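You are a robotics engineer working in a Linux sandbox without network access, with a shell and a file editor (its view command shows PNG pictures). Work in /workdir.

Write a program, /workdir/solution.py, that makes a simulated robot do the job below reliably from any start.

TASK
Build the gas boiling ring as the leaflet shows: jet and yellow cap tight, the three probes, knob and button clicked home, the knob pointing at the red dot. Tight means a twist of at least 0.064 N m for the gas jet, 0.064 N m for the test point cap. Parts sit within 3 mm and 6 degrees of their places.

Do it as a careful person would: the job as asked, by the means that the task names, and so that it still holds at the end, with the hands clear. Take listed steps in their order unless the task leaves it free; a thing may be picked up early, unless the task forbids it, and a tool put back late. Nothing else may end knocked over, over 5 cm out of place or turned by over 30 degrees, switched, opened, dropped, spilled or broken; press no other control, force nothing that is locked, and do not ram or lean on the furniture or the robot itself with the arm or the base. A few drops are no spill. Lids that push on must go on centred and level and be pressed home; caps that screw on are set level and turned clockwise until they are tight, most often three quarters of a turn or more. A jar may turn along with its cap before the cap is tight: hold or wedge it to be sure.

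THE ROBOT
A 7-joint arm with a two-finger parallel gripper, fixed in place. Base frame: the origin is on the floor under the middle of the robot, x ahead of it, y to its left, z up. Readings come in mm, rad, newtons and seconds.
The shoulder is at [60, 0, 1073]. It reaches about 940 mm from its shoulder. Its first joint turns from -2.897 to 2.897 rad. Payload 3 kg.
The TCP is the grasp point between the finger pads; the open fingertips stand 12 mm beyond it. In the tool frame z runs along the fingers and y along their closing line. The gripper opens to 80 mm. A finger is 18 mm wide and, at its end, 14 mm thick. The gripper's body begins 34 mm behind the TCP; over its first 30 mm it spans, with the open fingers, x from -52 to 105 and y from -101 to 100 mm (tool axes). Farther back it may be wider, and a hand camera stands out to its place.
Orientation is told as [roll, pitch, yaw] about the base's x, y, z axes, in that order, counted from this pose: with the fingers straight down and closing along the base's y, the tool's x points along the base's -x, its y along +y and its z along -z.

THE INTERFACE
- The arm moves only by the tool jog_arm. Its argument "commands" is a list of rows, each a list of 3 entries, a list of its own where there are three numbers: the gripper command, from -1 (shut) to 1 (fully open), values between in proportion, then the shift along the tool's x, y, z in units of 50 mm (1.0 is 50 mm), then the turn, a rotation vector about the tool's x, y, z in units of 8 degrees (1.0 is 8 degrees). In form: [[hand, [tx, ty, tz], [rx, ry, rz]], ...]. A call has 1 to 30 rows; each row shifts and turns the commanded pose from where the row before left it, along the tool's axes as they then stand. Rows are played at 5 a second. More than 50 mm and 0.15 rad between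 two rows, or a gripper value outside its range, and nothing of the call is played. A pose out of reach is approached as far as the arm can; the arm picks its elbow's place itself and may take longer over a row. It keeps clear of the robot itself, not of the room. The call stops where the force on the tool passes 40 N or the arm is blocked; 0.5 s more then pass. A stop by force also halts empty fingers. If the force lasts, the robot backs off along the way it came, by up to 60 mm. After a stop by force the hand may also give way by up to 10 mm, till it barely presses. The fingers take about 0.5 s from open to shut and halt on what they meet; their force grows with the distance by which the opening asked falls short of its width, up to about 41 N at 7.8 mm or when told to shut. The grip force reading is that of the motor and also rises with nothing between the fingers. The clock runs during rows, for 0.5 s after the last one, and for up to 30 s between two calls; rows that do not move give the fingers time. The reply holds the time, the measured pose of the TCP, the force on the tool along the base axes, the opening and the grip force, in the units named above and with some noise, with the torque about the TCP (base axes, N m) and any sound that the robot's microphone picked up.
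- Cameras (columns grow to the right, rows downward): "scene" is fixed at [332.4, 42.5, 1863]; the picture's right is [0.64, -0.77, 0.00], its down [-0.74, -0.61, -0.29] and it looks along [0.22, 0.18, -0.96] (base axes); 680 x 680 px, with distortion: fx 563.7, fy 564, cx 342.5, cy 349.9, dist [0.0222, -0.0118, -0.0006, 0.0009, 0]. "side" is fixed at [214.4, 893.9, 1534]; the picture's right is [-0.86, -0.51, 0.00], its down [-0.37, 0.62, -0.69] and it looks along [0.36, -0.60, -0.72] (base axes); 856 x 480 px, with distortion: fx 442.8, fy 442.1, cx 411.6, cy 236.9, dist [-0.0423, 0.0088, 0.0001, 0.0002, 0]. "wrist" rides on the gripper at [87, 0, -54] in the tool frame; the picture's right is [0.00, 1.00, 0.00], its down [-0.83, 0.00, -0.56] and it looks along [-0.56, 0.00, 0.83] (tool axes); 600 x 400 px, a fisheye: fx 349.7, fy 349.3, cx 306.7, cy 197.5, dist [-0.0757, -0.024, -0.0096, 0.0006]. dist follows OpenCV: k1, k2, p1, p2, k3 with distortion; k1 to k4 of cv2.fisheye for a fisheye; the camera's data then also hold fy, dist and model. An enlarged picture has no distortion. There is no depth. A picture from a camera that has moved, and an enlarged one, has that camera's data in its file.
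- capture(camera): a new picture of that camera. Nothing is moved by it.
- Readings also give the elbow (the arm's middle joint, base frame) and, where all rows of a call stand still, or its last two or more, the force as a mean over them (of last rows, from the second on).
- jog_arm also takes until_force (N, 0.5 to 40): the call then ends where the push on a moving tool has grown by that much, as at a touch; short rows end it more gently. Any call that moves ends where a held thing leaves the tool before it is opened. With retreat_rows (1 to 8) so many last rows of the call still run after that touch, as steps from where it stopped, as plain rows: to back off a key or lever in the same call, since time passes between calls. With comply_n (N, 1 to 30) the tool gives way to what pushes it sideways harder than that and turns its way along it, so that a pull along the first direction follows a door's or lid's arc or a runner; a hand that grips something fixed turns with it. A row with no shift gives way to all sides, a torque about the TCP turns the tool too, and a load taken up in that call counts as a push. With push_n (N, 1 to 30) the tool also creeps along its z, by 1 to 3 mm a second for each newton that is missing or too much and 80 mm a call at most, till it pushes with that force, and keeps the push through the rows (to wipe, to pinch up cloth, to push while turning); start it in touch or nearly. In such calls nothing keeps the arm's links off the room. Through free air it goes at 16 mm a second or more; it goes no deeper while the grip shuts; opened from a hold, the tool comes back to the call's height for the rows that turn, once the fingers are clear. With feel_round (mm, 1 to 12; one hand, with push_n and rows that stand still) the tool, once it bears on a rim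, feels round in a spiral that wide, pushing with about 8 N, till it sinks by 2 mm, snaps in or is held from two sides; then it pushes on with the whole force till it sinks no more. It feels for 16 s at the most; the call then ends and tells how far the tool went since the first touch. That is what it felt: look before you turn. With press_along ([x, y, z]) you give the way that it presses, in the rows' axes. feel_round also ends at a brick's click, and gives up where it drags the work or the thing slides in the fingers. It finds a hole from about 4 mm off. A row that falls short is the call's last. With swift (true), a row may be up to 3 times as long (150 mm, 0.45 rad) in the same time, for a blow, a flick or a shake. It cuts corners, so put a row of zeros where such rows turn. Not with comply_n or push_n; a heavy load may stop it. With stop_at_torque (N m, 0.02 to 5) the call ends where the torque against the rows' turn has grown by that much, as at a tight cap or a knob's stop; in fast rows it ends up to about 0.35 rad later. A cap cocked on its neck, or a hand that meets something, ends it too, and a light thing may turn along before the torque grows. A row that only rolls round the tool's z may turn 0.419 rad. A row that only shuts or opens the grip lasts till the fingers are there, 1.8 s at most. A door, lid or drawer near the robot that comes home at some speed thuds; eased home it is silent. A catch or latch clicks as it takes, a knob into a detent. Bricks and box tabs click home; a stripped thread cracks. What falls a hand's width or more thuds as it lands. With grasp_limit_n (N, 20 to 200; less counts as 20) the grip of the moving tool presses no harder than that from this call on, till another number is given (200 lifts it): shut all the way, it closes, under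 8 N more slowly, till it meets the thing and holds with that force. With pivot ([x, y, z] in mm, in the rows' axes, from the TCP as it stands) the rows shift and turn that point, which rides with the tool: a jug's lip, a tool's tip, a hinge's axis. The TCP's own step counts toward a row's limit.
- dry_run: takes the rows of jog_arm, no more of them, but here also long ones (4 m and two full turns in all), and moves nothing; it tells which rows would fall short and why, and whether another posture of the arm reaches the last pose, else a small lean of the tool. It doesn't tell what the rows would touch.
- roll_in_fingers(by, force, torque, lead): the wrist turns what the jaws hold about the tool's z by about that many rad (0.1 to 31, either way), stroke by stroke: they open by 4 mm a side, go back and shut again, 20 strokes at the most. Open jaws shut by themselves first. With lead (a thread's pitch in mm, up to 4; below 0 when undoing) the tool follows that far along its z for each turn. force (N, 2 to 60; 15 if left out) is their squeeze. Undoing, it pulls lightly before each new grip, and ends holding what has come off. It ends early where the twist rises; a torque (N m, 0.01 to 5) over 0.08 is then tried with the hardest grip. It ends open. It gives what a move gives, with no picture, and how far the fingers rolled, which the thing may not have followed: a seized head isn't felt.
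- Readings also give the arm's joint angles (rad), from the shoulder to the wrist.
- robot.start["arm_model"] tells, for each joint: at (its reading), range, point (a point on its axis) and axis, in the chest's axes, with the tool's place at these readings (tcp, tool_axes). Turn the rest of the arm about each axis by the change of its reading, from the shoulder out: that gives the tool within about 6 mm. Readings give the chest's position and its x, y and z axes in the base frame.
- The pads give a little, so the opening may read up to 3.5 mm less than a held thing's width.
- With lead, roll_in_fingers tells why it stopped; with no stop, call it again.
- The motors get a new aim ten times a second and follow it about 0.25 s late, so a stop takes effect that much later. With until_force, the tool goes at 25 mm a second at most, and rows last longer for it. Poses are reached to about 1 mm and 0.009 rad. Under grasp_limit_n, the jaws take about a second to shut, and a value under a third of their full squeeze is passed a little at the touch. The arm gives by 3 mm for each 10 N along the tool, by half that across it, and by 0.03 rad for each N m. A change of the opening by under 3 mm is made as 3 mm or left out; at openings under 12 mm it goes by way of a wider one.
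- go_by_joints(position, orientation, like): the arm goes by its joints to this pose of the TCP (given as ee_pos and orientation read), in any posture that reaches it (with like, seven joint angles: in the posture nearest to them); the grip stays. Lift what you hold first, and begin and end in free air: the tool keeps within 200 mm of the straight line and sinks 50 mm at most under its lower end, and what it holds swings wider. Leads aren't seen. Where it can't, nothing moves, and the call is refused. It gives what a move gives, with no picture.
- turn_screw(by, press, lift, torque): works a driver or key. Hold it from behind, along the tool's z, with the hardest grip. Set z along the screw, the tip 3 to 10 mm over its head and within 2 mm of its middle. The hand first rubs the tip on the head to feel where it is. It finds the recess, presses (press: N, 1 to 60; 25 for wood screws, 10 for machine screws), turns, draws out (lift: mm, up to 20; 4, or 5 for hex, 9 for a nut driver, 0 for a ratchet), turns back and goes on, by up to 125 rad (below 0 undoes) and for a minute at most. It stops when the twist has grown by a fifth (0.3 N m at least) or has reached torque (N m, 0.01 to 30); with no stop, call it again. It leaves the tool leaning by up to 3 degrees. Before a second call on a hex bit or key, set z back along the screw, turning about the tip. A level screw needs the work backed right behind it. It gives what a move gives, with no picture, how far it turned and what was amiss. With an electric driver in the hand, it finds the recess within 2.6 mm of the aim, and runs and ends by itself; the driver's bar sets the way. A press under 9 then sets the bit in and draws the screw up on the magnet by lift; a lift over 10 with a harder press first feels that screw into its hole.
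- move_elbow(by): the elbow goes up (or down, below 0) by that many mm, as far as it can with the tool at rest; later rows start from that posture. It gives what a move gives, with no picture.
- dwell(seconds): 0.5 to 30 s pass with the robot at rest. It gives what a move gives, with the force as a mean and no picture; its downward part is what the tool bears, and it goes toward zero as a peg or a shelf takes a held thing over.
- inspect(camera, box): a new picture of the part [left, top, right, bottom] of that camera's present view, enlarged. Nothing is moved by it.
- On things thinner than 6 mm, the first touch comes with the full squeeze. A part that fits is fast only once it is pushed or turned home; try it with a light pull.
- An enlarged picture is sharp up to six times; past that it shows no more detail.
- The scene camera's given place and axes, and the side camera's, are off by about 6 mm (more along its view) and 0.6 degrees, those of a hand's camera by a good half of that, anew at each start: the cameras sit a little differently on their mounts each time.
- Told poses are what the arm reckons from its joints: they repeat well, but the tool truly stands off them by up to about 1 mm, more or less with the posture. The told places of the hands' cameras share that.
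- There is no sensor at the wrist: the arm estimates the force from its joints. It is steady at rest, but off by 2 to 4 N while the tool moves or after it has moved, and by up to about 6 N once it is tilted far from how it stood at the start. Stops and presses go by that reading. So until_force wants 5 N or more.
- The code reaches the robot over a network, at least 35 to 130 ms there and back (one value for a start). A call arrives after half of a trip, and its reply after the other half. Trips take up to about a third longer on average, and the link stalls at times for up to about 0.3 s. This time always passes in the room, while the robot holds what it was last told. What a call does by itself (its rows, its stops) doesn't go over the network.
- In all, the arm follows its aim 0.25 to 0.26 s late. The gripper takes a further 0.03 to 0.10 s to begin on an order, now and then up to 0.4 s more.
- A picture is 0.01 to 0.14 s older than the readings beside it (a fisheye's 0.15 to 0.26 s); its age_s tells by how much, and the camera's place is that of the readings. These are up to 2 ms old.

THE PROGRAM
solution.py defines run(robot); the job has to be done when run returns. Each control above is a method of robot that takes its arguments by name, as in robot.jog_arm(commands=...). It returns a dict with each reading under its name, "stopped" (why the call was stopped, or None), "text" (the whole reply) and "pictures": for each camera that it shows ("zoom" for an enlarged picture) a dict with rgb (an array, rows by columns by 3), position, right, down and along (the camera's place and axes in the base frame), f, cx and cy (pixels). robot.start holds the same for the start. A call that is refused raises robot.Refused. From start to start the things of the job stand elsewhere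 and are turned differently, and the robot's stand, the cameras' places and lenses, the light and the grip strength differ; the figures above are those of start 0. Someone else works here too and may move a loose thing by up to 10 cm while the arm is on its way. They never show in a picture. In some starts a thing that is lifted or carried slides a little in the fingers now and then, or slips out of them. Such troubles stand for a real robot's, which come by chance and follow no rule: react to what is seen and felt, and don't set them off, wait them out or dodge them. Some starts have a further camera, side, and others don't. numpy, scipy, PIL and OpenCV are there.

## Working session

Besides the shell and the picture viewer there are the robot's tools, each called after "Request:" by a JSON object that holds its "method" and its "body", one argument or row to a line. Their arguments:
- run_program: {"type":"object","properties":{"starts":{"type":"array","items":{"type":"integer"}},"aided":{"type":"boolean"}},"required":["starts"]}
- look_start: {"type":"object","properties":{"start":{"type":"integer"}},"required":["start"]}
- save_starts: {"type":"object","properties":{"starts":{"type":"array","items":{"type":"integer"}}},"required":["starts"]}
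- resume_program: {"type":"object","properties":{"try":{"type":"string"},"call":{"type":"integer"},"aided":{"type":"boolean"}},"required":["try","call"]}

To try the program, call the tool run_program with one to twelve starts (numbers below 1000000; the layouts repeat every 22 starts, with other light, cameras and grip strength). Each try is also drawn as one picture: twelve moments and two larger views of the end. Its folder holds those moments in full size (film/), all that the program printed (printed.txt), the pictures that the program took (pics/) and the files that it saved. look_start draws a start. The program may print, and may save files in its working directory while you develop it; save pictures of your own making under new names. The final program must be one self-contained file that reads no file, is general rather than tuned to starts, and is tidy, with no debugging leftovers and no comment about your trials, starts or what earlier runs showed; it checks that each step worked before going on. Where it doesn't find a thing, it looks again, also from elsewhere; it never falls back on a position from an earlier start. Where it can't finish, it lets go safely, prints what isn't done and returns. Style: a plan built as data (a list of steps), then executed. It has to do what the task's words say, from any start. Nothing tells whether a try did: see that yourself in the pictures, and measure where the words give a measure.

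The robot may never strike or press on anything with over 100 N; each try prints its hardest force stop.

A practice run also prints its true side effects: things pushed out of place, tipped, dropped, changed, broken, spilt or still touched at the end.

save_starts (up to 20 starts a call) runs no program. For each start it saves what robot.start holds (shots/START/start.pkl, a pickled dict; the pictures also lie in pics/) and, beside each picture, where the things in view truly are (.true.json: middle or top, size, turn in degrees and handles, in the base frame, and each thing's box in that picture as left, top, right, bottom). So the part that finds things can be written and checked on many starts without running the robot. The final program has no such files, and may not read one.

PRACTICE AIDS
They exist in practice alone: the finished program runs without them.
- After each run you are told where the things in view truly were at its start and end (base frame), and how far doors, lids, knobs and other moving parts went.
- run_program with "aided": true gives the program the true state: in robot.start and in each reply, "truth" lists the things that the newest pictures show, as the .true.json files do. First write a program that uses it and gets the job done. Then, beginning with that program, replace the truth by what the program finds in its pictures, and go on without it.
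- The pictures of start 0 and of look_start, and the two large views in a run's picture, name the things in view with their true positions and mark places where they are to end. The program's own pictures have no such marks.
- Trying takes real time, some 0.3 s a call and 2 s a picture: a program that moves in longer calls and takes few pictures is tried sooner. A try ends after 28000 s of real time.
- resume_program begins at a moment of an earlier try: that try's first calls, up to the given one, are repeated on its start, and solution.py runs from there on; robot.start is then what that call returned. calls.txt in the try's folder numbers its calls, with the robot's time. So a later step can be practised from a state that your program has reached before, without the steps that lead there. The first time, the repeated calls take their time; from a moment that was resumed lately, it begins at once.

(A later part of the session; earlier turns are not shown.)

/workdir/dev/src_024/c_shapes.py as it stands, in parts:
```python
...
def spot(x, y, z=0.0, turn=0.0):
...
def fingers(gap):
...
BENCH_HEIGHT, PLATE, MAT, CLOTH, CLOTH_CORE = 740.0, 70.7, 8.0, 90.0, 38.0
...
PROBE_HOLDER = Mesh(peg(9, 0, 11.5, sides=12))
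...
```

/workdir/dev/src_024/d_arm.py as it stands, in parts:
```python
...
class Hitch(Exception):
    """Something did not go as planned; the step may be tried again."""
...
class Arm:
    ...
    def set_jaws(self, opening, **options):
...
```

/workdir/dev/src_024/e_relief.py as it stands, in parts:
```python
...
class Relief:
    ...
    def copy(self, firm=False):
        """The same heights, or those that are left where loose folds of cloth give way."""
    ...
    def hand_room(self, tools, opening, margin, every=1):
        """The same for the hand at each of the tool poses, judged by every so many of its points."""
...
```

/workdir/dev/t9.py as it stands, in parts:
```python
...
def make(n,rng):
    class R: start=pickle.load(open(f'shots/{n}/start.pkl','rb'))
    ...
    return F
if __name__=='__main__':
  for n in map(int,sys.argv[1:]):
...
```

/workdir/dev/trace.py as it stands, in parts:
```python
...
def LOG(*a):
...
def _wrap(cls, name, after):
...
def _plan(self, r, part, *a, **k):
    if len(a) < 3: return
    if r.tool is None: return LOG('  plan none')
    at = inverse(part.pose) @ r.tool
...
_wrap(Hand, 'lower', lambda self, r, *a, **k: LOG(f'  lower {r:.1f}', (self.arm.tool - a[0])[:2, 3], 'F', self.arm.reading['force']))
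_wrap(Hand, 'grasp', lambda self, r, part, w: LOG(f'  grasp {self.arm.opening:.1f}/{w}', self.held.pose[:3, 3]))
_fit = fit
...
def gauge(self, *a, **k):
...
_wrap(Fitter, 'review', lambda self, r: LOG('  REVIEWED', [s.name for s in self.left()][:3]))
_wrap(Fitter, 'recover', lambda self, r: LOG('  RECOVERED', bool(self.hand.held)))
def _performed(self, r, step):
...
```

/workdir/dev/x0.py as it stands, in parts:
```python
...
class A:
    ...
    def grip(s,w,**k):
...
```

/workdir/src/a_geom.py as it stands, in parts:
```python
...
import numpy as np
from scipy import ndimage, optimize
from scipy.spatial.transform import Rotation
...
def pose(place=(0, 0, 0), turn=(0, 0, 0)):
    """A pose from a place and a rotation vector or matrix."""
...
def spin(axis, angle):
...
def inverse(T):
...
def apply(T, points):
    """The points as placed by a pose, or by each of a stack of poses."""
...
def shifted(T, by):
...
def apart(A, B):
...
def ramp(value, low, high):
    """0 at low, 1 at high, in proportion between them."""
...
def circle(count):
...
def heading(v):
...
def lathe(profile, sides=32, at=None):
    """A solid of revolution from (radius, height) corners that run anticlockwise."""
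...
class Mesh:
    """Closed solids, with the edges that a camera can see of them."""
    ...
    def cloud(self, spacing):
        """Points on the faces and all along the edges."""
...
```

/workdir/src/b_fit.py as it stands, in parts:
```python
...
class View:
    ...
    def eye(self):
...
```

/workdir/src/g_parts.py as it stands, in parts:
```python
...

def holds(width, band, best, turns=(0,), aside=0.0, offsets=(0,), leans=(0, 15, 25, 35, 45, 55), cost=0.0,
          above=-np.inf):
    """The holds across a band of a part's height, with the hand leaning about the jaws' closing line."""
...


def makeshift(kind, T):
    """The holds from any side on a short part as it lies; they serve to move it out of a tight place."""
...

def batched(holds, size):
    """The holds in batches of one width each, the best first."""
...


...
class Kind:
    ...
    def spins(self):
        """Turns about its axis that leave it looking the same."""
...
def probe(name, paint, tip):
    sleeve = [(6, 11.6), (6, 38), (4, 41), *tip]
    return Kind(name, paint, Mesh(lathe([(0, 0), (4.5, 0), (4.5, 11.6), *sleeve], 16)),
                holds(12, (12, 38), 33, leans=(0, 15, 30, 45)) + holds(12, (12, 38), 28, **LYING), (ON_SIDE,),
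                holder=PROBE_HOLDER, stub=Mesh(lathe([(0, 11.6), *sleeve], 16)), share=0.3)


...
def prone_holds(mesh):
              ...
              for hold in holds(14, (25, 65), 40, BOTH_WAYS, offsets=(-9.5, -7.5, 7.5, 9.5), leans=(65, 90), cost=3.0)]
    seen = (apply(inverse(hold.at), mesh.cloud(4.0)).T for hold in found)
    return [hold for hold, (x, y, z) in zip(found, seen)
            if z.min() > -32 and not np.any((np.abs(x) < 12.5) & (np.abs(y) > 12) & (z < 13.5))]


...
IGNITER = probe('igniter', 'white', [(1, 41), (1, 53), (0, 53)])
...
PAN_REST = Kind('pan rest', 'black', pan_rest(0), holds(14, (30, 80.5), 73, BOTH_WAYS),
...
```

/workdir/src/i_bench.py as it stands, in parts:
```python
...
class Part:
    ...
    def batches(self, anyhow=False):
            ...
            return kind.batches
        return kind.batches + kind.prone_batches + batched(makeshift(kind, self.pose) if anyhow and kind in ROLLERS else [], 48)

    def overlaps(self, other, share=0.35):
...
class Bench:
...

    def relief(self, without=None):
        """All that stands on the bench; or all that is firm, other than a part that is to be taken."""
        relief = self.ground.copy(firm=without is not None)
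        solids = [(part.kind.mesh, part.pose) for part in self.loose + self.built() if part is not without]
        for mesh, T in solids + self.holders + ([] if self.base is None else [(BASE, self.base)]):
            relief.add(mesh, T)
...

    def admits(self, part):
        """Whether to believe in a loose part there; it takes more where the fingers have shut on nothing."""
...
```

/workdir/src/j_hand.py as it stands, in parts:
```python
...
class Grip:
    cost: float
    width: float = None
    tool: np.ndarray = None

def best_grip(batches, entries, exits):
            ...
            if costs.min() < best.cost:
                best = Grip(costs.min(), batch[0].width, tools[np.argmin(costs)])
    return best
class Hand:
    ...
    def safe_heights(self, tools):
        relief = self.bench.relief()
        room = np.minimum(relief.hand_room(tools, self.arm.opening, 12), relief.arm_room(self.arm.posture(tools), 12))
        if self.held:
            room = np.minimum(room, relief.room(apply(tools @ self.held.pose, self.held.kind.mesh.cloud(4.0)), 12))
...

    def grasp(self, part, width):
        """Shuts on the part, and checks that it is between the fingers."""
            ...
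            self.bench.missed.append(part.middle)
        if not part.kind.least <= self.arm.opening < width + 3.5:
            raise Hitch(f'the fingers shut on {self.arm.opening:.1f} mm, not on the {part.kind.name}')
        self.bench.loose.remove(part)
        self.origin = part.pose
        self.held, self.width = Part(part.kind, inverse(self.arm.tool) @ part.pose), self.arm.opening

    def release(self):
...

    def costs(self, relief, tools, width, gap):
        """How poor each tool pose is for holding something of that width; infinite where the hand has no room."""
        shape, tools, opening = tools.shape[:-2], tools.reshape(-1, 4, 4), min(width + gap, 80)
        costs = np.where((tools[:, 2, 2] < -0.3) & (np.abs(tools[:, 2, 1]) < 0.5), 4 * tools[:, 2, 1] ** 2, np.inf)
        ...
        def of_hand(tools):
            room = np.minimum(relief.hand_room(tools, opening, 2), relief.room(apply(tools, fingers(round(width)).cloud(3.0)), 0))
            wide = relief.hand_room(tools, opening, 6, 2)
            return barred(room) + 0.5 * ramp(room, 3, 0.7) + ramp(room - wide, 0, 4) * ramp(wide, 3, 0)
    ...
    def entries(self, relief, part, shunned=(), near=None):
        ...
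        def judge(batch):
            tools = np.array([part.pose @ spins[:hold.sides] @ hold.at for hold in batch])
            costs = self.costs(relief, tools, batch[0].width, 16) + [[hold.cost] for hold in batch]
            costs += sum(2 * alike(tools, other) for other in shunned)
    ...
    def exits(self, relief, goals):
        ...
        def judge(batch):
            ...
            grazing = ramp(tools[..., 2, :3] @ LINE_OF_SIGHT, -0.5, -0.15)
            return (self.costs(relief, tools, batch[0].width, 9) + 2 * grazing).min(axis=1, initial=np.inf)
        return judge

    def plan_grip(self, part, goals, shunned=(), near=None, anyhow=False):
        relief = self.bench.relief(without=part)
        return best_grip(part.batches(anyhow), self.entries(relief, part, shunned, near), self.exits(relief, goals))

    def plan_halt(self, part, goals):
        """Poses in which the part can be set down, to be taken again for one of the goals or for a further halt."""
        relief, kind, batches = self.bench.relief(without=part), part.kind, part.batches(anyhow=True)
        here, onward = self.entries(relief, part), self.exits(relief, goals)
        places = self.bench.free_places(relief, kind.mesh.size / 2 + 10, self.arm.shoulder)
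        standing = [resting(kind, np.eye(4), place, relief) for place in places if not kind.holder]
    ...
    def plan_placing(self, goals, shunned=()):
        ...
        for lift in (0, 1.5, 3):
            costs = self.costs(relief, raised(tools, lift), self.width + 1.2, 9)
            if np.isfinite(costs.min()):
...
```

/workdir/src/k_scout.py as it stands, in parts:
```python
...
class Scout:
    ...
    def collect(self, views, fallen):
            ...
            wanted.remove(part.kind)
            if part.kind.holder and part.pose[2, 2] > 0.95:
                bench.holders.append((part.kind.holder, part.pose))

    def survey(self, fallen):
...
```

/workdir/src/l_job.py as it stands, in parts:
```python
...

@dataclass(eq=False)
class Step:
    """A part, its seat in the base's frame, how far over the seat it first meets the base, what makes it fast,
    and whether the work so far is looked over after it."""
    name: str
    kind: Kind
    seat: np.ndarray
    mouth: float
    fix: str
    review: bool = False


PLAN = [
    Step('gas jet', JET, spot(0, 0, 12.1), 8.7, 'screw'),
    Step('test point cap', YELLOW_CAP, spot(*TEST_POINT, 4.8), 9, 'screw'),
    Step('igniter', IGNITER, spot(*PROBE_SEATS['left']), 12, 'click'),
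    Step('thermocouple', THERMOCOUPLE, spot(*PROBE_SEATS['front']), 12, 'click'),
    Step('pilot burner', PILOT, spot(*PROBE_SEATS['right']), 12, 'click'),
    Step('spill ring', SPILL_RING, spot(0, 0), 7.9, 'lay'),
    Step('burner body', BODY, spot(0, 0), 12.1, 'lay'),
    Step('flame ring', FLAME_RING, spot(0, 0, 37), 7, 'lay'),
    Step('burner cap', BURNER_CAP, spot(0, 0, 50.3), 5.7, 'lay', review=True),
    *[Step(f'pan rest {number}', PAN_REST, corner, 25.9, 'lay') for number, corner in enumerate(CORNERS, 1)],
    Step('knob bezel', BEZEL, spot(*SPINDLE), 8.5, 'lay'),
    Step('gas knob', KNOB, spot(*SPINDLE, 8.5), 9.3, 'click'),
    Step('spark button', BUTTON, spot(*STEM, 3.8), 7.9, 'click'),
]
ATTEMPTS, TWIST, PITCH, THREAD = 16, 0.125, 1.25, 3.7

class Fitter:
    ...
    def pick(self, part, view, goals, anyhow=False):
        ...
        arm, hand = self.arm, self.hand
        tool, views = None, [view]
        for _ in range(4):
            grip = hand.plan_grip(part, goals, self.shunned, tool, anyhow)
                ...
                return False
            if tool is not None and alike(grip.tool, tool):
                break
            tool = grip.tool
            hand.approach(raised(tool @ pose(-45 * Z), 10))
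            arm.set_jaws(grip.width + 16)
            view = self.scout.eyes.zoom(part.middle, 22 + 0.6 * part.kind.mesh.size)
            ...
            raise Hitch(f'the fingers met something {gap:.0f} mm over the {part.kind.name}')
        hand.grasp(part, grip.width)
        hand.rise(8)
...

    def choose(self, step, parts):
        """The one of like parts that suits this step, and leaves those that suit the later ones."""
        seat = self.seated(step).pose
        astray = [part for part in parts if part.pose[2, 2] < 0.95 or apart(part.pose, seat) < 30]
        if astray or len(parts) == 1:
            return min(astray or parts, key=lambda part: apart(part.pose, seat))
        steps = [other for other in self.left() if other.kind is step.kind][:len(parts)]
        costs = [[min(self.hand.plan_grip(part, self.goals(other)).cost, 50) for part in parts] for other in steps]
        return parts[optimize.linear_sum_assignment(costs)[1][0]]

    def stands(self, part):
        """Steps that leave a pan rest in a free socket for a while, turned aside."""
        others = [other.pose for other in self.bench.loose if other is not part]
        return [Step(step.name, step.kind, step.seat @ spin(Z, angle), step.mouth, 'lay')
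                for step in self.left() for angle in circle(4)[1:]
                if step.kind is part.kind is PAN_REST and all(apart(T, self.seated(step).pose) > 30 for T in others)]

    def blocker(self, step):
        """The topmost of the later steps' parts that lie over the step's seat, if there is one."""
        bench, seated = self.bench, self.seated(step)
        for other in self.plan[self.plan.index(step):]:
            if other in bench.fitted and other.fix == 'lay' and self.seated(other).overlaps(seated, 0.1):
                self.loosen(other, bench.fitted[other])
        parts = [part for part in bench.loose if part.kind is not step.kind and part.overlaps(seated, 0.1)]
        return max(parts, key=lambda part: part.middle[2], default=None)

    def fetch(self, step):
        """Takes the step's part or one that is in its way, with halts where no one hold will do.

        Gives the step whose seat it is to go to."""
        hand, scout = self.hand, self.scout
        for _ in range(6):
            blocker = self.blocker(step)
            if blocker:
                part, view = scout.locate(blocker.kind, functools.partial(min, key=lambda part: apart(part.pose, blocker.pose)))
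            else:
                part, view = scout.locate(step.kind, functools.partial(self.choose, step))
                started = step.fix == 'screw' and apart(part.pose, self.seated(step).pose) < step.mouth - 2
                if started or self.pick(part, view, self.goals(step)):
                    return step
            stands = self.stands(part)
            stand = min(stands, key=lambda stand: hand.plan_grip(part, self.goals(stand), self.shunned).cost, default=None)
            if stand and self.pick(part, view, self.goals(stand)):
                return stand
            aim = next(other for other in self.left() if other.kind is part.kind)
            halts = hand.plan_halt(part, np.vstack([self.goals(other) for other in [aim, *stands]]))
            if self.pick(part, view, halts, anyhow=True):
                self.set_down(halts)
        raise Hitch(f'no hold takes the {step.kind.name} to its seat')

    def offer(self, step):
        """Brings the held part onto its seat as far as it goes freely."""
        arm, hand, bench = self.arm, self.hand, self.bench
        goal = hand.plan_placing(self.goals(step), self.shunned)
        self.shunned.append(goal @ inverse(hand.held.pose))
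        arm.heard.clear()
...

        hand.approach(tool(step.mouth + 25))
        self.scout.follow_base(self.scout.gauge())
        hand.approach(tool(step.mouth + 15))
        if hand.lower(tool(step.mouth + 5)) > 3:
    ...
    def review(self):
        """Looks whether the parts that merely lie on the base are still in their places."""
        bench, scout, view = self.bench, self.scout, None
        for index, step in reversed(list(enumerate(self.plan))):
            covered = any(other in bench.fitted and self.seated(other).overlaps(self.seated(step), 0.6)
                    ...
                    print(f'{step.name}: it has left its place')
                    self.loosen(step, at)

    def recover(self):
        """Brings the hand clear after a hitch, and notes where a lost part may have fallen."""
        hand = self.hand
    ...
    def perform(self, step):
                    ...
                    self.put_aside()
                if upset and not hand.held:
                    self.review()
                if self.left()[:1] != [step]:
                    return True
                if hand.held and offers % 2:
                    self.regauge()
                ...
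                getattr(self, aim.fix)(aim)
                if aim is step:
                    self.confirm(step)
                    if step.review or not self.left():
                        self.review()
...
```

```bash
cd /workdir && cat > dev/ed.py <<'EOF'
def edit(path, *pairs):
    s=open('/workdir/'+path).read()
    for old,new in pairs:
        assert s.count(old)==1,(path,old,s.count(old))
        s=s.replace(old,new)
    open('/workdir/'+path,'w').write(s)
def between(path, start, end, new):
    s=open('/workdir/'+path).read()
    a=s.index(start); b=s.index(end,a+1) if end else len(s)
    open('/workdir/'+path,'w').write(s[:a]+new+s[b:])
EOF
cd dev && python - <<'EOF'
from ed import *
between('src/g_parts.py','@dataclass(eq=False)\nclass Hold','def holds(','''@dataclass(eq=False)
class Hold:
    """The tool's pose in a part's frame, the part's width there, how poor a hold it is, and from how many sides at most.

    Fingers that come down askew turn the part as they shut."""
    at: np.ndarray
    width: float
    cost: float
    sides: int = 24
    skew: float = 0.0

    @property
    def opening(self):
        return min((self.width + 21 * abs(np.sin(self.skew))) / np.cos(self.skew) + 16, 80)

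    def tools(self, poses):
        """Where the tool goes to take the part in each of the poses."""
        tools = poses @ self.at
        tools[..., :3, :3] = spin(Z, self.skew)[:3, :3] @ tools[..., :3, :3]
        return tools

    def spares(self, mesh, T):
        """Whether the open hand keeps clear of the part itself."""
        x, y, z = apply(inverse(self.tools(T)) @ T, mesh.cloud(4.0)).T
        return z.min() > -32 and not np.any((np.abs(x) < 12.5) & (np.abs(y) > self.opening / 2 - 3) & (z < 13.5))


''')
between('src/g_parts.py','def batched(','@dataclass(eq=False)\nclass Kind','''def askew(kind, T):
    """The like for a long part: from above, and turning it between the fingers."""
    steep = [hold for hold in [*kind.holds, *kind.prone_holds] if abs(hold.at[2, 2]) < 0.55 and (T @ hold.at)[2, 2] < -0.8]
    found = [Hold(hold.at, hold.width, hold.cost + 6 + 4 * abs(skew), 1, skew) for hold in steep[::5]
             for skew in np.radians([-15, 15, -30, 30, -45, 45, -60, 60])]
    return [hold for hold in found if hold.spares(kind.mesh, T)]


def batched(holds, size):
    """The holds in batches of one opening each, the best first."""
    batches = []
    for _, group in itertools.groupby(sorted(holds, key=lambda hold: (hold.opening, hold.cost)), lambda hold: hold.opening):
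        group = list(group)
        batches += [tuple(group[first:first + size]) for first in range(0, len(group), size)]
    return sorted(batches, key=lambda batch: batch[0].cost)


''')
edit('src/g_parts.py',('''    seen = (apply(inverse(hold.at), mesh.cloud(4.0)).T for hold in found)
    return [hold for hold, (x, y, z) in zip(found, seen)
            if z.min() > -32 and not np.any((np.abs(x) < 12.5) & (np.abs(y) > 12) & (z < 13.5))]
''','''    return [hold for hold in found if hold.spares(mesh, np.eye(4))]
'''))
edit('src/i_bench.py',
('''        return kind.batches + kind.prone_batches + batched(makeshift(kind, self.pose) if anyhow and kind in ROLLERS else [], 48)
''','''        spare = [] if not anyhow else askew(kind, self.pose) if kind.holder else makeshift(kind, self.pose) if kind in ROLLERS else []
        return kind.batches + kind.prone_batches + batched(spare, 48)
'''),
('''    def relief(self, without=None):
        """All that stands on the bench; or all that is firm, other than a part that is to be taken."""
        relief = self.ground.copy(firm=without is not None)
        solids = [(part.kind.mesh, part.pose) for part in self.loose + self.built() if part is not without]
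''','''    def relief(self, *without):
        """All that stands on the bench; or all that is firm, other than parts that are to be taken."""
        relief = self.ground.copy(firm=bool(without))
        solids = [(part.kind.mesh, part.pose) for part in self.loose + self.built()
                  if not any(other.kind is part.kind and apart(other.pose, part.pose) < 1 for other in without)]
'''),
('''    def admits(self, part):''','''    def note_holder(self, part):
        """Notes where the holder is that an upright part stands in, if it needs one and stands on the bench."""
        if part.kind.holder and part.pose[2, 2] > 0.98 and part.pose[2, 3] < self.ground.floor + 2 * MAT:
            self.holders = [(mesh, T) for mesh, T in self.holders if apart(T, part.pose) > 20]
            self.holders.append((part.kind.holder, spot(*part.pose[:3, 3], heading(part.pose[:, 0]))))

    def admits(self, part):'''))
edit('src/k_scout.py',('''            if part.kind.holder and part.pose[2, 2] > 0.95:
                bench.holders.append((part.kind.holder, part.pose))
''','''            bench.note_holder(part)
'''))
edit('src/j_hand.py',
("    width: float = None\n","    hold: Hold = None\n"),
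("best = Grip(costs.min(), batch[0].width, tools[np.argmin(costs)])","best = Grip(costs.min(), batch[np.argmin(costs)], tools[np.argmin(costs)])"),
("    def grasp(self, part, width):","    def grasp(self, part, hold):"),
("self.arm.opening < width + 3.5:","self.arm.opening < hold.width + 3.5:"),
('''        self.origin = part.pose
        self.held, self.width = Part(part.kind, inverse(self.arm.tool) @ part.pose), self.arm.opening
''','''        self.bench.note_holder(part)
        pivot = self.arm.tool[:3, 3]
        self.origin = pose(pivot, hold.skew * Z) @ shifted(part.pose, -pivot)
        self.held, self.width = Part(part.kind, inverse(self.arm.tool) @ self.origin), self.arm.opening
'''),
('''    def costs(self, relief, tools, width, gap):''','''    def costs(self, relief, tools, width, opening):'''),
("shape, tools, opening = tools.shape[:-2], tools.reshape(-1, 4, 4), min(width + gap, 80)","shape, tools = tools.shape[:-2], tools.reshape(-1, 4, 4)"),
('''            room = np.minimum(relief.hand_room(tools, opening, 2), relief.room(apply(tools, fingers(round(width)).cloud(3.0)), 0))
''','''            swept = np.vstack([fingers(gap).cloud(3.0) for gap in range(round(width), round(opening), 24)])
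            room = np.minimum(relief.hand_room(tools, opening, 2), relief.room(apply(tools, swept), 0))
'''),
('''            tools = np.array([part.pose @ spins[:hold.sides] @ hold.at for hold in batch])
            costs = self.costs(relief, tools, batch[0].width, 16) + ''','''            tools = np.array([hold.tools(part.pose @ spins[:batch[0].sides]) for hold in batch])
            costs = self.costs(relief, tools, batch[0].width, batch[0].opening) + '''),
("(self.costs(relief, tools, batch[0].width, 9) + 2 * grazing)","(self.costs(relief, tools, batch[0].width, batch[0].width + 9) + 2 * grazing)"),
("self.width + 1.2, 9)","self.width + 1.2, self.width + 10)"),
('''        relief = self.bench.relief(without=part)
        return best_grip''','''        relief = self.bench.relief(part)
        return best_grip'''),
('''    def plan_halt(self, part, goals):''','''    def can_take(self, part, *gone):
        """Whether the hand has room for any hold on the part, were those other parts gone."""
        entries = self.entries(self.bench.relief(part, *gone), part)
        return any(np.isfinite(entries(batch)[1]).any() for batch in part.batches(anyhow=True))

    def plan_halt(self, part, goals):'''),
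('''        relief, kind, batches = self.bench.relief(without=part), part.kind, part.batches(anyhow=True)
        here, onward = self.entries(relief, part), self.exits(relief, goals)
''','''        relief, kind = self.bench.relief(part), part.kind
        here, onward = self.entries(relief, part), self.exits(relief, goals)
        batches = [batch for batch in part.batches(anyhow=True) if np.isfinite(here(batch)[1]).any()]
'''),
)
edit('src/l_job.py',
('''        tool, views = None, [view]
''','''        tool, opening, views = None, None, [view]
'''),
('''            if tool is not None and alike(grip.tool, tool):
                break
            tool = grip.tool
''','''            if grip.hold.opening == opening and alike(grip.tool, tool):
                break
            tool, opening = grip.tool, grip.hold.opening
'''),
("arm.set_jaws(grip.width + 16)","arm.set_jaws(opening)"),
("hand.grasp(part, grip.width)","hand.grasp(part, grip.hold)"),
('''        hand.approach(tool(step.mouth + 25))
        self.scout.follow_base(self.scout.gauge())
''','''        def take_aim():
            view = self.scout.gauge()
            if step.seat[2, 3] > -PLATE / 2:
                self.scout.follow_base(view)

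        hand.approach(tool(step.mouth + 25))
        take_aim()
'''),
('''        self.scout.follow_base(self.scout.gauge())
        height =''','''        take_aim()
        height ='''),
('''                if upset and not hand.held:
                    self.review()
                if self.left()[:1] != [step]:
                    return True
''','''                if upset and not hand.held and not self.review() or step in self.bench.fitted:
                    return True
'''),
('''                if aim is step:
                    self.confirm(step)
''','''                if aim in self.plan:
                    self.confirm(aim)
                if aim is step:
'''),
('''        """Looks whether the parts that merely lie on the base are still in their places."""
        bench, scout, view = self.bench, self.scout, None
''','''        """Looks and tells whether the parts that merely lie on the base are all still in their places."""
        bench, scout, view, count = self.bench, self.scout, None, len(self.bench.fitted)
'''),
('''                    self.loosen(step, at)

''','''                    self.loosen(step, at)
        return len(bench.fitted) == count

'''),
)
between('src/l_job.py','    def choose(','    def blocker(','''    def choose(self, step, parts):
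        """Of like parts: one that stands in the step's seat, else a fallen one that can be taken, else the nearest."""
        seat = self.seated(step).pose

        def rank(part):
            upright = part.pose[2, 2] > 0.95
            urgency = 0 if apart(part.pose, seat) < 30 else 2 if upright else 1 if self.hand.can_take(part) else 3
            return urgency, apart(part.pose, self.bench.base)
        return min(parts, key=rank) if len(parts) > 1 else parts[0]

    def stands(self, part):
        """Steps that leave a pan rest for a while in a free holder, or turned aside in a free socket."""
        bench, kind = self.bench, part.kind
        seats = [(step.seat @ spin(Z, angle), step.mouth) for step in self.left() if step.kind is kind for angle in circle(4)[1:]]
        seats += [(inverse(bench.base) @ T @ spin(Z, angle), mesh.corners[:, 2].max())
                  for mesh, T in bench.holders if mesh is kind.holder for angle in circle(4)]
        return [Step(kind.name, kind, seat, mouth, 'lay') for seat, mouth in seats
                if kind is PAN_REST and all(apart(other.pose, bench.base @ seat) > 30 for other in bench.loose if other is not part)]

    def best_stand(self, part, aim, crowded):
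        """The stand that suits the part on its way to the aim's seat, far from a part that it crowds; or None."""
        hand, found = self.hand, [(np.inf, None)]
        for stand in self.stands(part):
            there = self.seated(stand)
            cost = hand.plan_grip(part, self.goals(stand), self.shunned).cost
            if np.isfinite(cost):
                cost += hand.plan_grip(there, self.goals(aim), gone=[part]).cost
                found.append((cost + (20 * ramp(apart(there.pose, crowded.pose), 380, 150) if crowded else 0), stand))
        return min(found, key=lambda pair: pair[0])[1]

    def neighbour(self, part):
        """A part that has to go before the hand has room at this one."""
        bench = self.bench
        fitted = {Part(step.kind, bench.base @ at, 1.0): step for step, at in bench.fitted.items() if step.kind is PAN_REST}
        near = sorted((other for other in [*bench.loose, *fitted] if other is not part),
                      key=lambda other: np.linalg.norm(other.middle - part.middle))
        for count, other in enumerate(near[:8], 1):
            if self.hand.can_take(part, *near[:count]):
                if other in fitted:
                    self.loosen(fitted[other], bench.fitted[fitted[other]])
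                return other
        raise Hitch(f'the hand has no room to take the {part.kind.name}')

''')
between('src/l_job.py','    def fetch(','    def offer(','''    def fetch(self, step):
        """Takes the step's part or one that is in its way, with halts where no one hold will do.

        Gives the step whose seat it is to go to."""
        hand, in_way, crowded = self.hand, None, None
        for _ in range(8):
            in_way = in_way or self.blocker(step)
            if in_way:
                part, view = self.scout.locate(in_way.kind, functools.partial(min, key=lambda part: apart(part.pose, in_way.pose)))
            else:
                part, view = self.scout.locate(step.kind, functools.partial(self.choose, step))
            aim = next(other for other in [step, *self.left()] if other.kind is part.kind)
            due = not in_way or step.kind.holder and part.kind.holder is step.kind.holder and part.pose[2, 3] < self.bench.base[2, 3] - 20
            started = aim.fix == 'screw' and apart(part.pose, self.seated(aim).pose) < aim.mouth - 2
            if due and (started or self.pick(part, view, self.goals(aim))):
                return aim
            if not hand.can_take(part):
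                in_way, crowded = self.neighbour(part), part
                continue
            stand = self.best_stand(part, aim, crowded)
            if stand and self.pick(part, view, self.goals(stand)):
                return stand
            halts = hand.plan_halt(part, np.vstack([self.goals(other) for other in [aim, *self.stands(part)]]))
            if self.pick(part, view, halts, anyhow=True):
                self.set_down(halts)
                in_way = crowded = None
        raise Hitch(f'no hold takes the {step.kind.name} to its seat')

''')
edit('src/j_hand.py',('''    def plan_grip(self, part, goals, shunned=(), near=None, anyhow=False):
        relief = self.bench.relief(part)''','''    def plan_grip(self, part, goals, shunned=(), near=None, anyhow=False, gone=()):
        relief = self.bench.relief(part, *gone)'''))
edit('src/a_geom.py',("from scipy import ndimage, optimize","from scipy import ndimage"))
edit('dev/trace.py',("lambda self, r, part, w: LOG(f'  grasp {self.arm.opening:.1f}/{w}'","lambda self, r, part, w: LOG(f'  grasp {self.arm.opening:.1f}/{w.width} skew {w.skew:.1f}'"),
("    if len(a) < 3: return\n","    if len(a) < 3: return\n"),
("_wrap(Fitter, 'recover'","_wrap(Fitter, 'neighbour', lambda self, r, part: LOG('  NEIGHBOUR of', part.kind.name, 'is', r.kind.name, r.middle))\n_wrap(Fitter, 'best_stand', lambda self, r, *a: r and LOG('  STAND', r.seat[:3, 3], r.seat[:2, 0]))\n_wrap(Fitter, 'recover'"))
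EOF
cd .. && grep -n "optimize" src/*.py; cat > dev/t20.py <<'EOF'
# offline: whole plan with idealised moves, with one part dropped
from t9 import *
class Sim(Fitter):
    def pick(self,part,view,goals,anyhow=False):
        h=self.hand; g=h.plan_grip(part,goals,anyhow=anyhow)
        if not np.isfinite(g.cost): return False
        pivot=g.tool[:3,3]; h.origin=pose(pivot,g.hold.skew*Z)@shifted(part.pose,-pivot)
        h.held=Part(part.kind,inverse(g.tool)@h.origin); h.width=g.hold.width-1.2; self.bench.loose.remove(part)
        self.log+=f"{part.kind.name[:3]}{'~' if g.hold.skew else ''}({g.cost:.0f})"; return True
    def drop_at(self,goals):
        h=self.hand; p=Part(h.held.kind,h.plan_placing(goals),1); self.bench.loose.append(p); h.held=None; return p
    def set_down(self,goals,look=True): self.log+='up ' if self.drop_at(goals).pose[2,2]>.9 else 'lie '
    def do(self,step):
        for _ in range(8):
            if step in self.bench.fitted: return True
            try: aim=self.fetch(step); p=self.drop_at(self.goals(aim))
            except Hitch as e: self.log+=f'FAIL[{step.name}: {e}]'; return False
            if aim in self.plan: self.bench.loose.remove(p); self.bench.fitted[aim]=aim.seat; self.log+='seat '
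            else: self.log+='socket ' if aim.seat[2,3]>-9 else 'holder '
        self.log+='LOOP'; return False
def sim(n):
    F=make(n,None); F.__class__=Sim; F.log=''
    F.scout.locate=lambda kind,choose:(choose([p for p in F.bench.loose if p.kind is kind]),None)
    return F
if __name__=='__main__':
  name=sys.argv[1]
  for n in map(int,sys.argv[2:]):
    rng=np.random.default_rng(n); F=sim(n); b=F.bench; loose0=[(p.kind,p.pose) for p in b.loose]
    for step in [s for s in PLAN if (s.kind is PAN_REST if name=='rest' else s.kind.holder is PROBE_HOLDER if name=='probe' else s.kind.name==name)]:
        b.loose=[Part(k,T,1) for k,T in loose0]; b.fitted={}; F.log=''
        for s in PLAN[:PLAN.index(step)]:
            ps=[p for p in b.loose if p.kind is s.kind]
            if ps: b.loose.remove(F.choose(s,ps))
            b.fitted[s]=s.seat
        ps=[p for p in b.loose if p.kind is step.kind]
        if not ps: continue
        part=F.choose(step,ps); R=b.relief(part); t0=time.time()
        for _ in range(300):
            u=rng.random()**3; place=part.middle*(1-u)+u*F.seated(step).middle+rng.normal(size=3)*25
            T=resting(part.kind,spin(Z,rng.random()*7)@part.kind.falls[rng.integers(min(2,len(part.kind.falls)))],place,b.ground)
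            if R.room(apply(T,part.kind.mesh.cloud(3.)),0)>-1.1: break
        part.pose=T; at=apply(inverse(b.base),part.middle)
        while todo:=[s for s in F.left() if s.kind is not BUTTON and any(p.kind is s.kind for p in b.loose)]:
            if not F.do(todo[0]): break
        print(n,at.round(),re.sub(r'\w+\([0-4]\)seat ','.',F.log),f'[{time.time()-t0:.0f}s]',flush=True)
EOF
sed -i '2a import re' dev/t20.py
(OMP_NUM_THREADS=1 timeout 560 python dev/t20.py rest 0 1 2 3 4 5 6 7 > /tmp/a.txt 2>&1 &  OMP_NUM_THREADS=1 timeout 560 python dev/t20.py probe 0 1 2 3 4 5 6 7 > /tmp/b.txt 2>&1; wait; cat /tmp/a.txt /tmp/b.txt)
```

```text
0 [122.  69.   7.] pan(7)socket ...... [5s]
0 [113.  39.   7.] pan(9)seat .... [1s]
0 [296. 116. -56.] pan~(25)lie pan(7)holder .... [19s]
0 [250.  44. -56.] pan(13)lie pan(6)holder ... [17s]
1 [215.  90. -56.] pan~(17)lie pan(8)seat ..... [12s]
1 [253.  44. -56.] pan~(17)lie pan(9)socket ..... [18s]
1 [254.  50. -56.] pan(7)lie pan(9)seat ... [15s]
1 [226. -18. -56.] pan(10)lie pan(8)FAIL[pan rest 4: the hand has no room to set the pan rest down] [19s]
2 [109.  89.   7.] pan(9)seat ..... [1s]
2 [174.  47. -56.] pan(15)lie pan(9)seat .... [16s]
2 [243.  70. -56.] pan(10)socket .... [5s]
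2 [261.  41. -56.] pan(8)lie pan(7)FAIL[pan rest 4: the hand has no room to set the pan rest down] [18s]
3 [186.  56. -56.] pan~(23)lie pan(9)seat ..... [14s]
3 [221.  42. -56.] pan(14)lie pan(9)seat .... [13s]
3 [269.  66. -56.] pan(10)lie pan(6)holder .... [18s]
3 [178.   6. -56.] pan(13)lie pan(6)holder ... [17s]
4 [-214.  -12.  -56.] pan(14)seat ..... [1s]
4 [-212.  -45.  -56.] pan(17)lie pan(8)seat .... [13s]
4 [-344.  -77.  -56.] pan~(19)lie pan(8)socket .... [18s]
4 [-216.  -42.  -56.] pan(8)holder ... [5s]
5 [186.  46. -56.] pan(16)lie pan(10)seat ..... [12s]
5 [257.  40. -56.] pan(14)lie pan(8)socket ..... [17s]
5 [298.  46. -56.] pan~(21)lie pan(8)socket .... [17s]
5 [354.  47. -56.] pan(12)lie pan(9)holder ... [17s]
6 [243.  83. -56.] .pan~(19)lie pan(8)socket ..... [16s]
6 [279.  18. -56.] pan(8)lie pan(10)seat .... [13s]
6 [216.  13. -56.] pan(10)lie pan(7)holder .... [19s]
6 [412.  -3. -56.] pan(9)lie pan(6)holder ... [18s]
7 [183.  81. -56.] pan~(25)lie pan(9)seat ..... [14s]
7 [201. 139. -56.] pan(17)lie pan(9)socket ..... [17s]
7 [179.  15. -56.] .FAIL[pan rest 4: the hand has no room to take the pan rest] [1s]
7 [250.  91. -56.] pan~(17)lie pan(8)FAIL[pan rest 4: the hand has no room to set the pan rest down] [17s]
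0 [164. -15. -57.] pan(1)socket .ign~(18)lie ign(8)seat ........... [30s]
0 [325.  28. -57.] the~(20)lie the(7)seat ........... [23s]
0 [136.  16. -65.] FAIL[pilot burner: the hand has no room to take the pilot burner] [5s]
1 [245.  -7. -57.] .ign~(19)lie ign(8)seat ........... [33s]
1 [171. -44. -65.] FAIL[thermocouple: the hand has no room to take the thermocouple] [6s]
1 [177. -23. -65.] pil~(26)lie pil(6)seat .......... [24s]
2 [188.  11. -57.] pan(0)socket ign~(24)lie ign(9)seat ............ [29s]
2 [298. -15. -57.] pan(0)socket the~(24)lie the(9)seat ........... [29s]
2 [187. -33. -57.] pan(0)socket pil~(19)lie pil(8)seat .......... [27s]
3 [243. -90. -57.] ign~(18)lie ign(6)seat ............ [23s]
3 [289.  16. -57.] pan(0)socket pan(0)socket the~(25)lie the(8)seat ........... [28s]
3 [196. -52. -57.] FAIL[pilot burner: the hand has no room to take the pilot burner] [5s]
4 [-250.   48.  -57.] .ign~(25)lie ign(6)seat ........... [28s]
4 [-274.   84.  -57.] the(9)seat ........... [6s]
4 [-111.   34.    6.] pil(11)seat .......... [5s]
5 [118. -46.   6.] ign(8)seat ............ [6s]
5 [267. -59. -57.] the~(19)lie the(9)seat ........... [21s]
5 [194. -11. -57.] pan(0)socket pil(11)seat .......... [12s]
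6 [292. -97. -57.] .ign~(24)lie ign(6)seat ........... [28s]
6 [281. -46. -57.] pan(0)socket the~(26)lie the(6)seat ........... [28s]
6 [185. -46. -57.] pil~(24)lie pil(8)seat .......... [22s]
7 [190.  32. -57.] pan(0)socket .ign~(24)lie ign(10)seat ........... [27s]
7 [ 84. -42.   6.] the(15)lie the(8)seat ........... [22s]
7 [217.   4. -57.] FAIL[pilot burner: the hand has no room to take the pilot burner] [6s]
```

```bash
cd /workdir/dev && python - <<'EOF'
from ed import *
edit('src/j_hand.py',('''        relief = self.bench.relief()
        for lift in (0, 1.5, 3):
''','''        for relief, lift in itertools.product((self.bench.relief(), self.bench.relief(self.held)), (0, 1.5, 3)):
'''))
edit('src/g_parts.py',
('''    sleeve = [(6, 11.6), (6, 38), (4, 41), *tip]
''','''    sleeve, length = [(6, 11.6), (6, 38), (4, 41), *tip], tip[-1][1]
    by_the_ends = [Hold(pose((back, 0, length / 2), -np.pi / 2 * Y) @ spin(Z, turn), length, 9)
                   for back in (6.5, 8) for turn in (np.pi / 2, -np.pi / 2)]
'''),
("stub=Mesh(lathe([(0, 11.6), *sleeve], 16)), share=0.3)","stub=Mesh(lathe([(0, 11.6), *sleeve], 16)), share=0.3, prone_holds=by_the_ends)"),
('''    steep = [hold for hold in [*kind.holds, *kind.prone_holds] if abs(hold.at[2, 2]) < 0.55 and (T @ hold.at)[2, 2] < -0.8]
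''','''    steep = [hold for hold in [*kind.holds, *kind.prone_holds]
             if hold.width < 20 and abs(hold.at[2, 2]) < 0.55 and (T @ hold.at)[2, 2] < -0.8]
'''),
("for hold in steep[::5]","for hold in steep[::3]"))
EOF
cd ..; python - <<'EOF'
import sys; sys.path.insert(0,'dev')
from lib import *
for h in IGNITER.prone_holds: print(h.at[:3].round(1), h.opening)
EOF
(OMP_NUM_THREADS=1 timeout 560 python dev/t20.py rest 1 2 7 9 10 11 12 > /tmp/a.txt 2>&1 &  OMP_NUM_THREADS=1 timeout 560 python dev/t20.py probe 0 1 3 7 9 10 > /tmp/b.txt 2>&1; wait; grep -h -E "FAIL|LOOP|Error" /tmp/a.txt /tmp/b.txt; wc -l /tmp/a.txt /tmp/b.txt)
```

```text
[[ 0.  -0.  -1.   6.5]
 [ 1.   0.   0.   0. ]
 [ 0.  -1.   0.  26.5]] 69.0
[[ 0.   0.  -1.   6.5]
 [-1.   0.   0.   0. ]
 [ 0.   1.   0.  26.5]] 69.0
[[ 0.  -0.  -1.   8. ]
 [ 1.   0.   0.   0. ]
 [ 0.  -1.   0.  26.5]] 69.0
[[ 0.   0.  -1.   8. ]
 [-1.   0.   0.   0. ]
 [ 0.   1.   0.  26.5]] 69.0
7 [179.  15. -56.] .FAIL[pan rest 4: the hand has no room to take the pan rest] [1s]
11 [182.  61. -56.] pan~(17)lie pan(7)seat ...FAIL[knob bezel: the hand has no room to take the knob bezel] [16s]
11 [201.  61. -56.] pan(11)lie pan(8)socket ...FAIL[knob bezel: the hand has no room to take the knob bezel] [19s]
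11 [304.  31. -56.] pan(11)socket ..FAIL[knob bezel: the hand has no room to take the knob bezel] [6s]
11 [370.  80. -56.] pan(9)holder .FAIL[knob bezel: the hand has no room to take the knob bezel] [6s]
0 [136.  16. -65.] FAIL[pilot burner: the hand has no room to take the pilot burner] [5s]
1 [171. -44. -65.] FAIL[thermocouple: the hand has no room to take the thermocouple] [6s]
3 [196. -52. -57.] FAIL[pilot burner: the hand has no room to take the pilot burner] [6s]
9 [-298.  -95.  -57.] pan(0)socket .pan(0)up pan(0)up pan(0)up pan(0)up FAIL[thermocouple: no hold takes the thermocouple to its seat] [70s]
  28 /tmp/a.txt
  18 /tmp/b.txt
  46 total
```

```bash
cd /workdir && wc -l src/*.py && ls dev runs | head -100 && cat dev/build.py
```

```text
   222 src/a_geom.py
   158 src/b_fit.py
    50 src/c_shapes.py
   121 src/d_arm.py
    64 src/e_relief.py
    48 src/f_eyes.py
   190 src/g_parts.py
   194 src/h_find.py
   253 src/i_bench.py
   220 src/j_hand.py
   194 src/k_scout.py
   389 src/l_job.py
  2103 total
dev:
base3.pkl
build.py
collect.py
colours.py
cols.pkl
crop.py
e1.py
e2.py
e3.py
e4.py
e5.py
e6.py
e7.py
e8.py
ed.py
first.py
fitbase.py
fitfing.py
fithand.py
fitparts.py
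gauges.py
ground.py
lib.py
mont.py
mounts3.pkl
near.py
pfit.py
show.py
showlog.py
src_024
sum.sh
t1.py
t10.py
t11.py
t12.py
t13.py
t14.py
t15.py
t16.py
t17.py
t18.py
t19.py
t2.py
t20.py
t21.py
t3.py
t4.py
t5.py
t6.py
t7.py
t8.py
t9.py
trace.py
x0.py

runs:
003_start0
004_start0
005_start3
006_start3
007_start3
008_start3
009_start3
010_start3
011_start3
012_start3
013_start0
013_start4
014_start10
014_start14
014_start18
014_start2
014_start8
014_start9
015_start3
016_start3
017_start3
018_start3
019_start0
019_start3
020_start0
020_start1
020_start11
020_start19
020_start5
020_start8
021_start5
022_start5
023_start11
023_start19
023_start5
023_start8
024_start19
024_start2
024_start4
024_start8
025_start19
026_start19
027_start19
import glob,sys
s=''.join(open(f).read() for f in sorted(glob.glob('/workdir/src/*.py')))
for extra in sys.argv[1:]: s+='\n\n'+open(extra).read()
open('/workdir/solution.py','w').write(s)
print(len(s.split('\n')),'lines')
```

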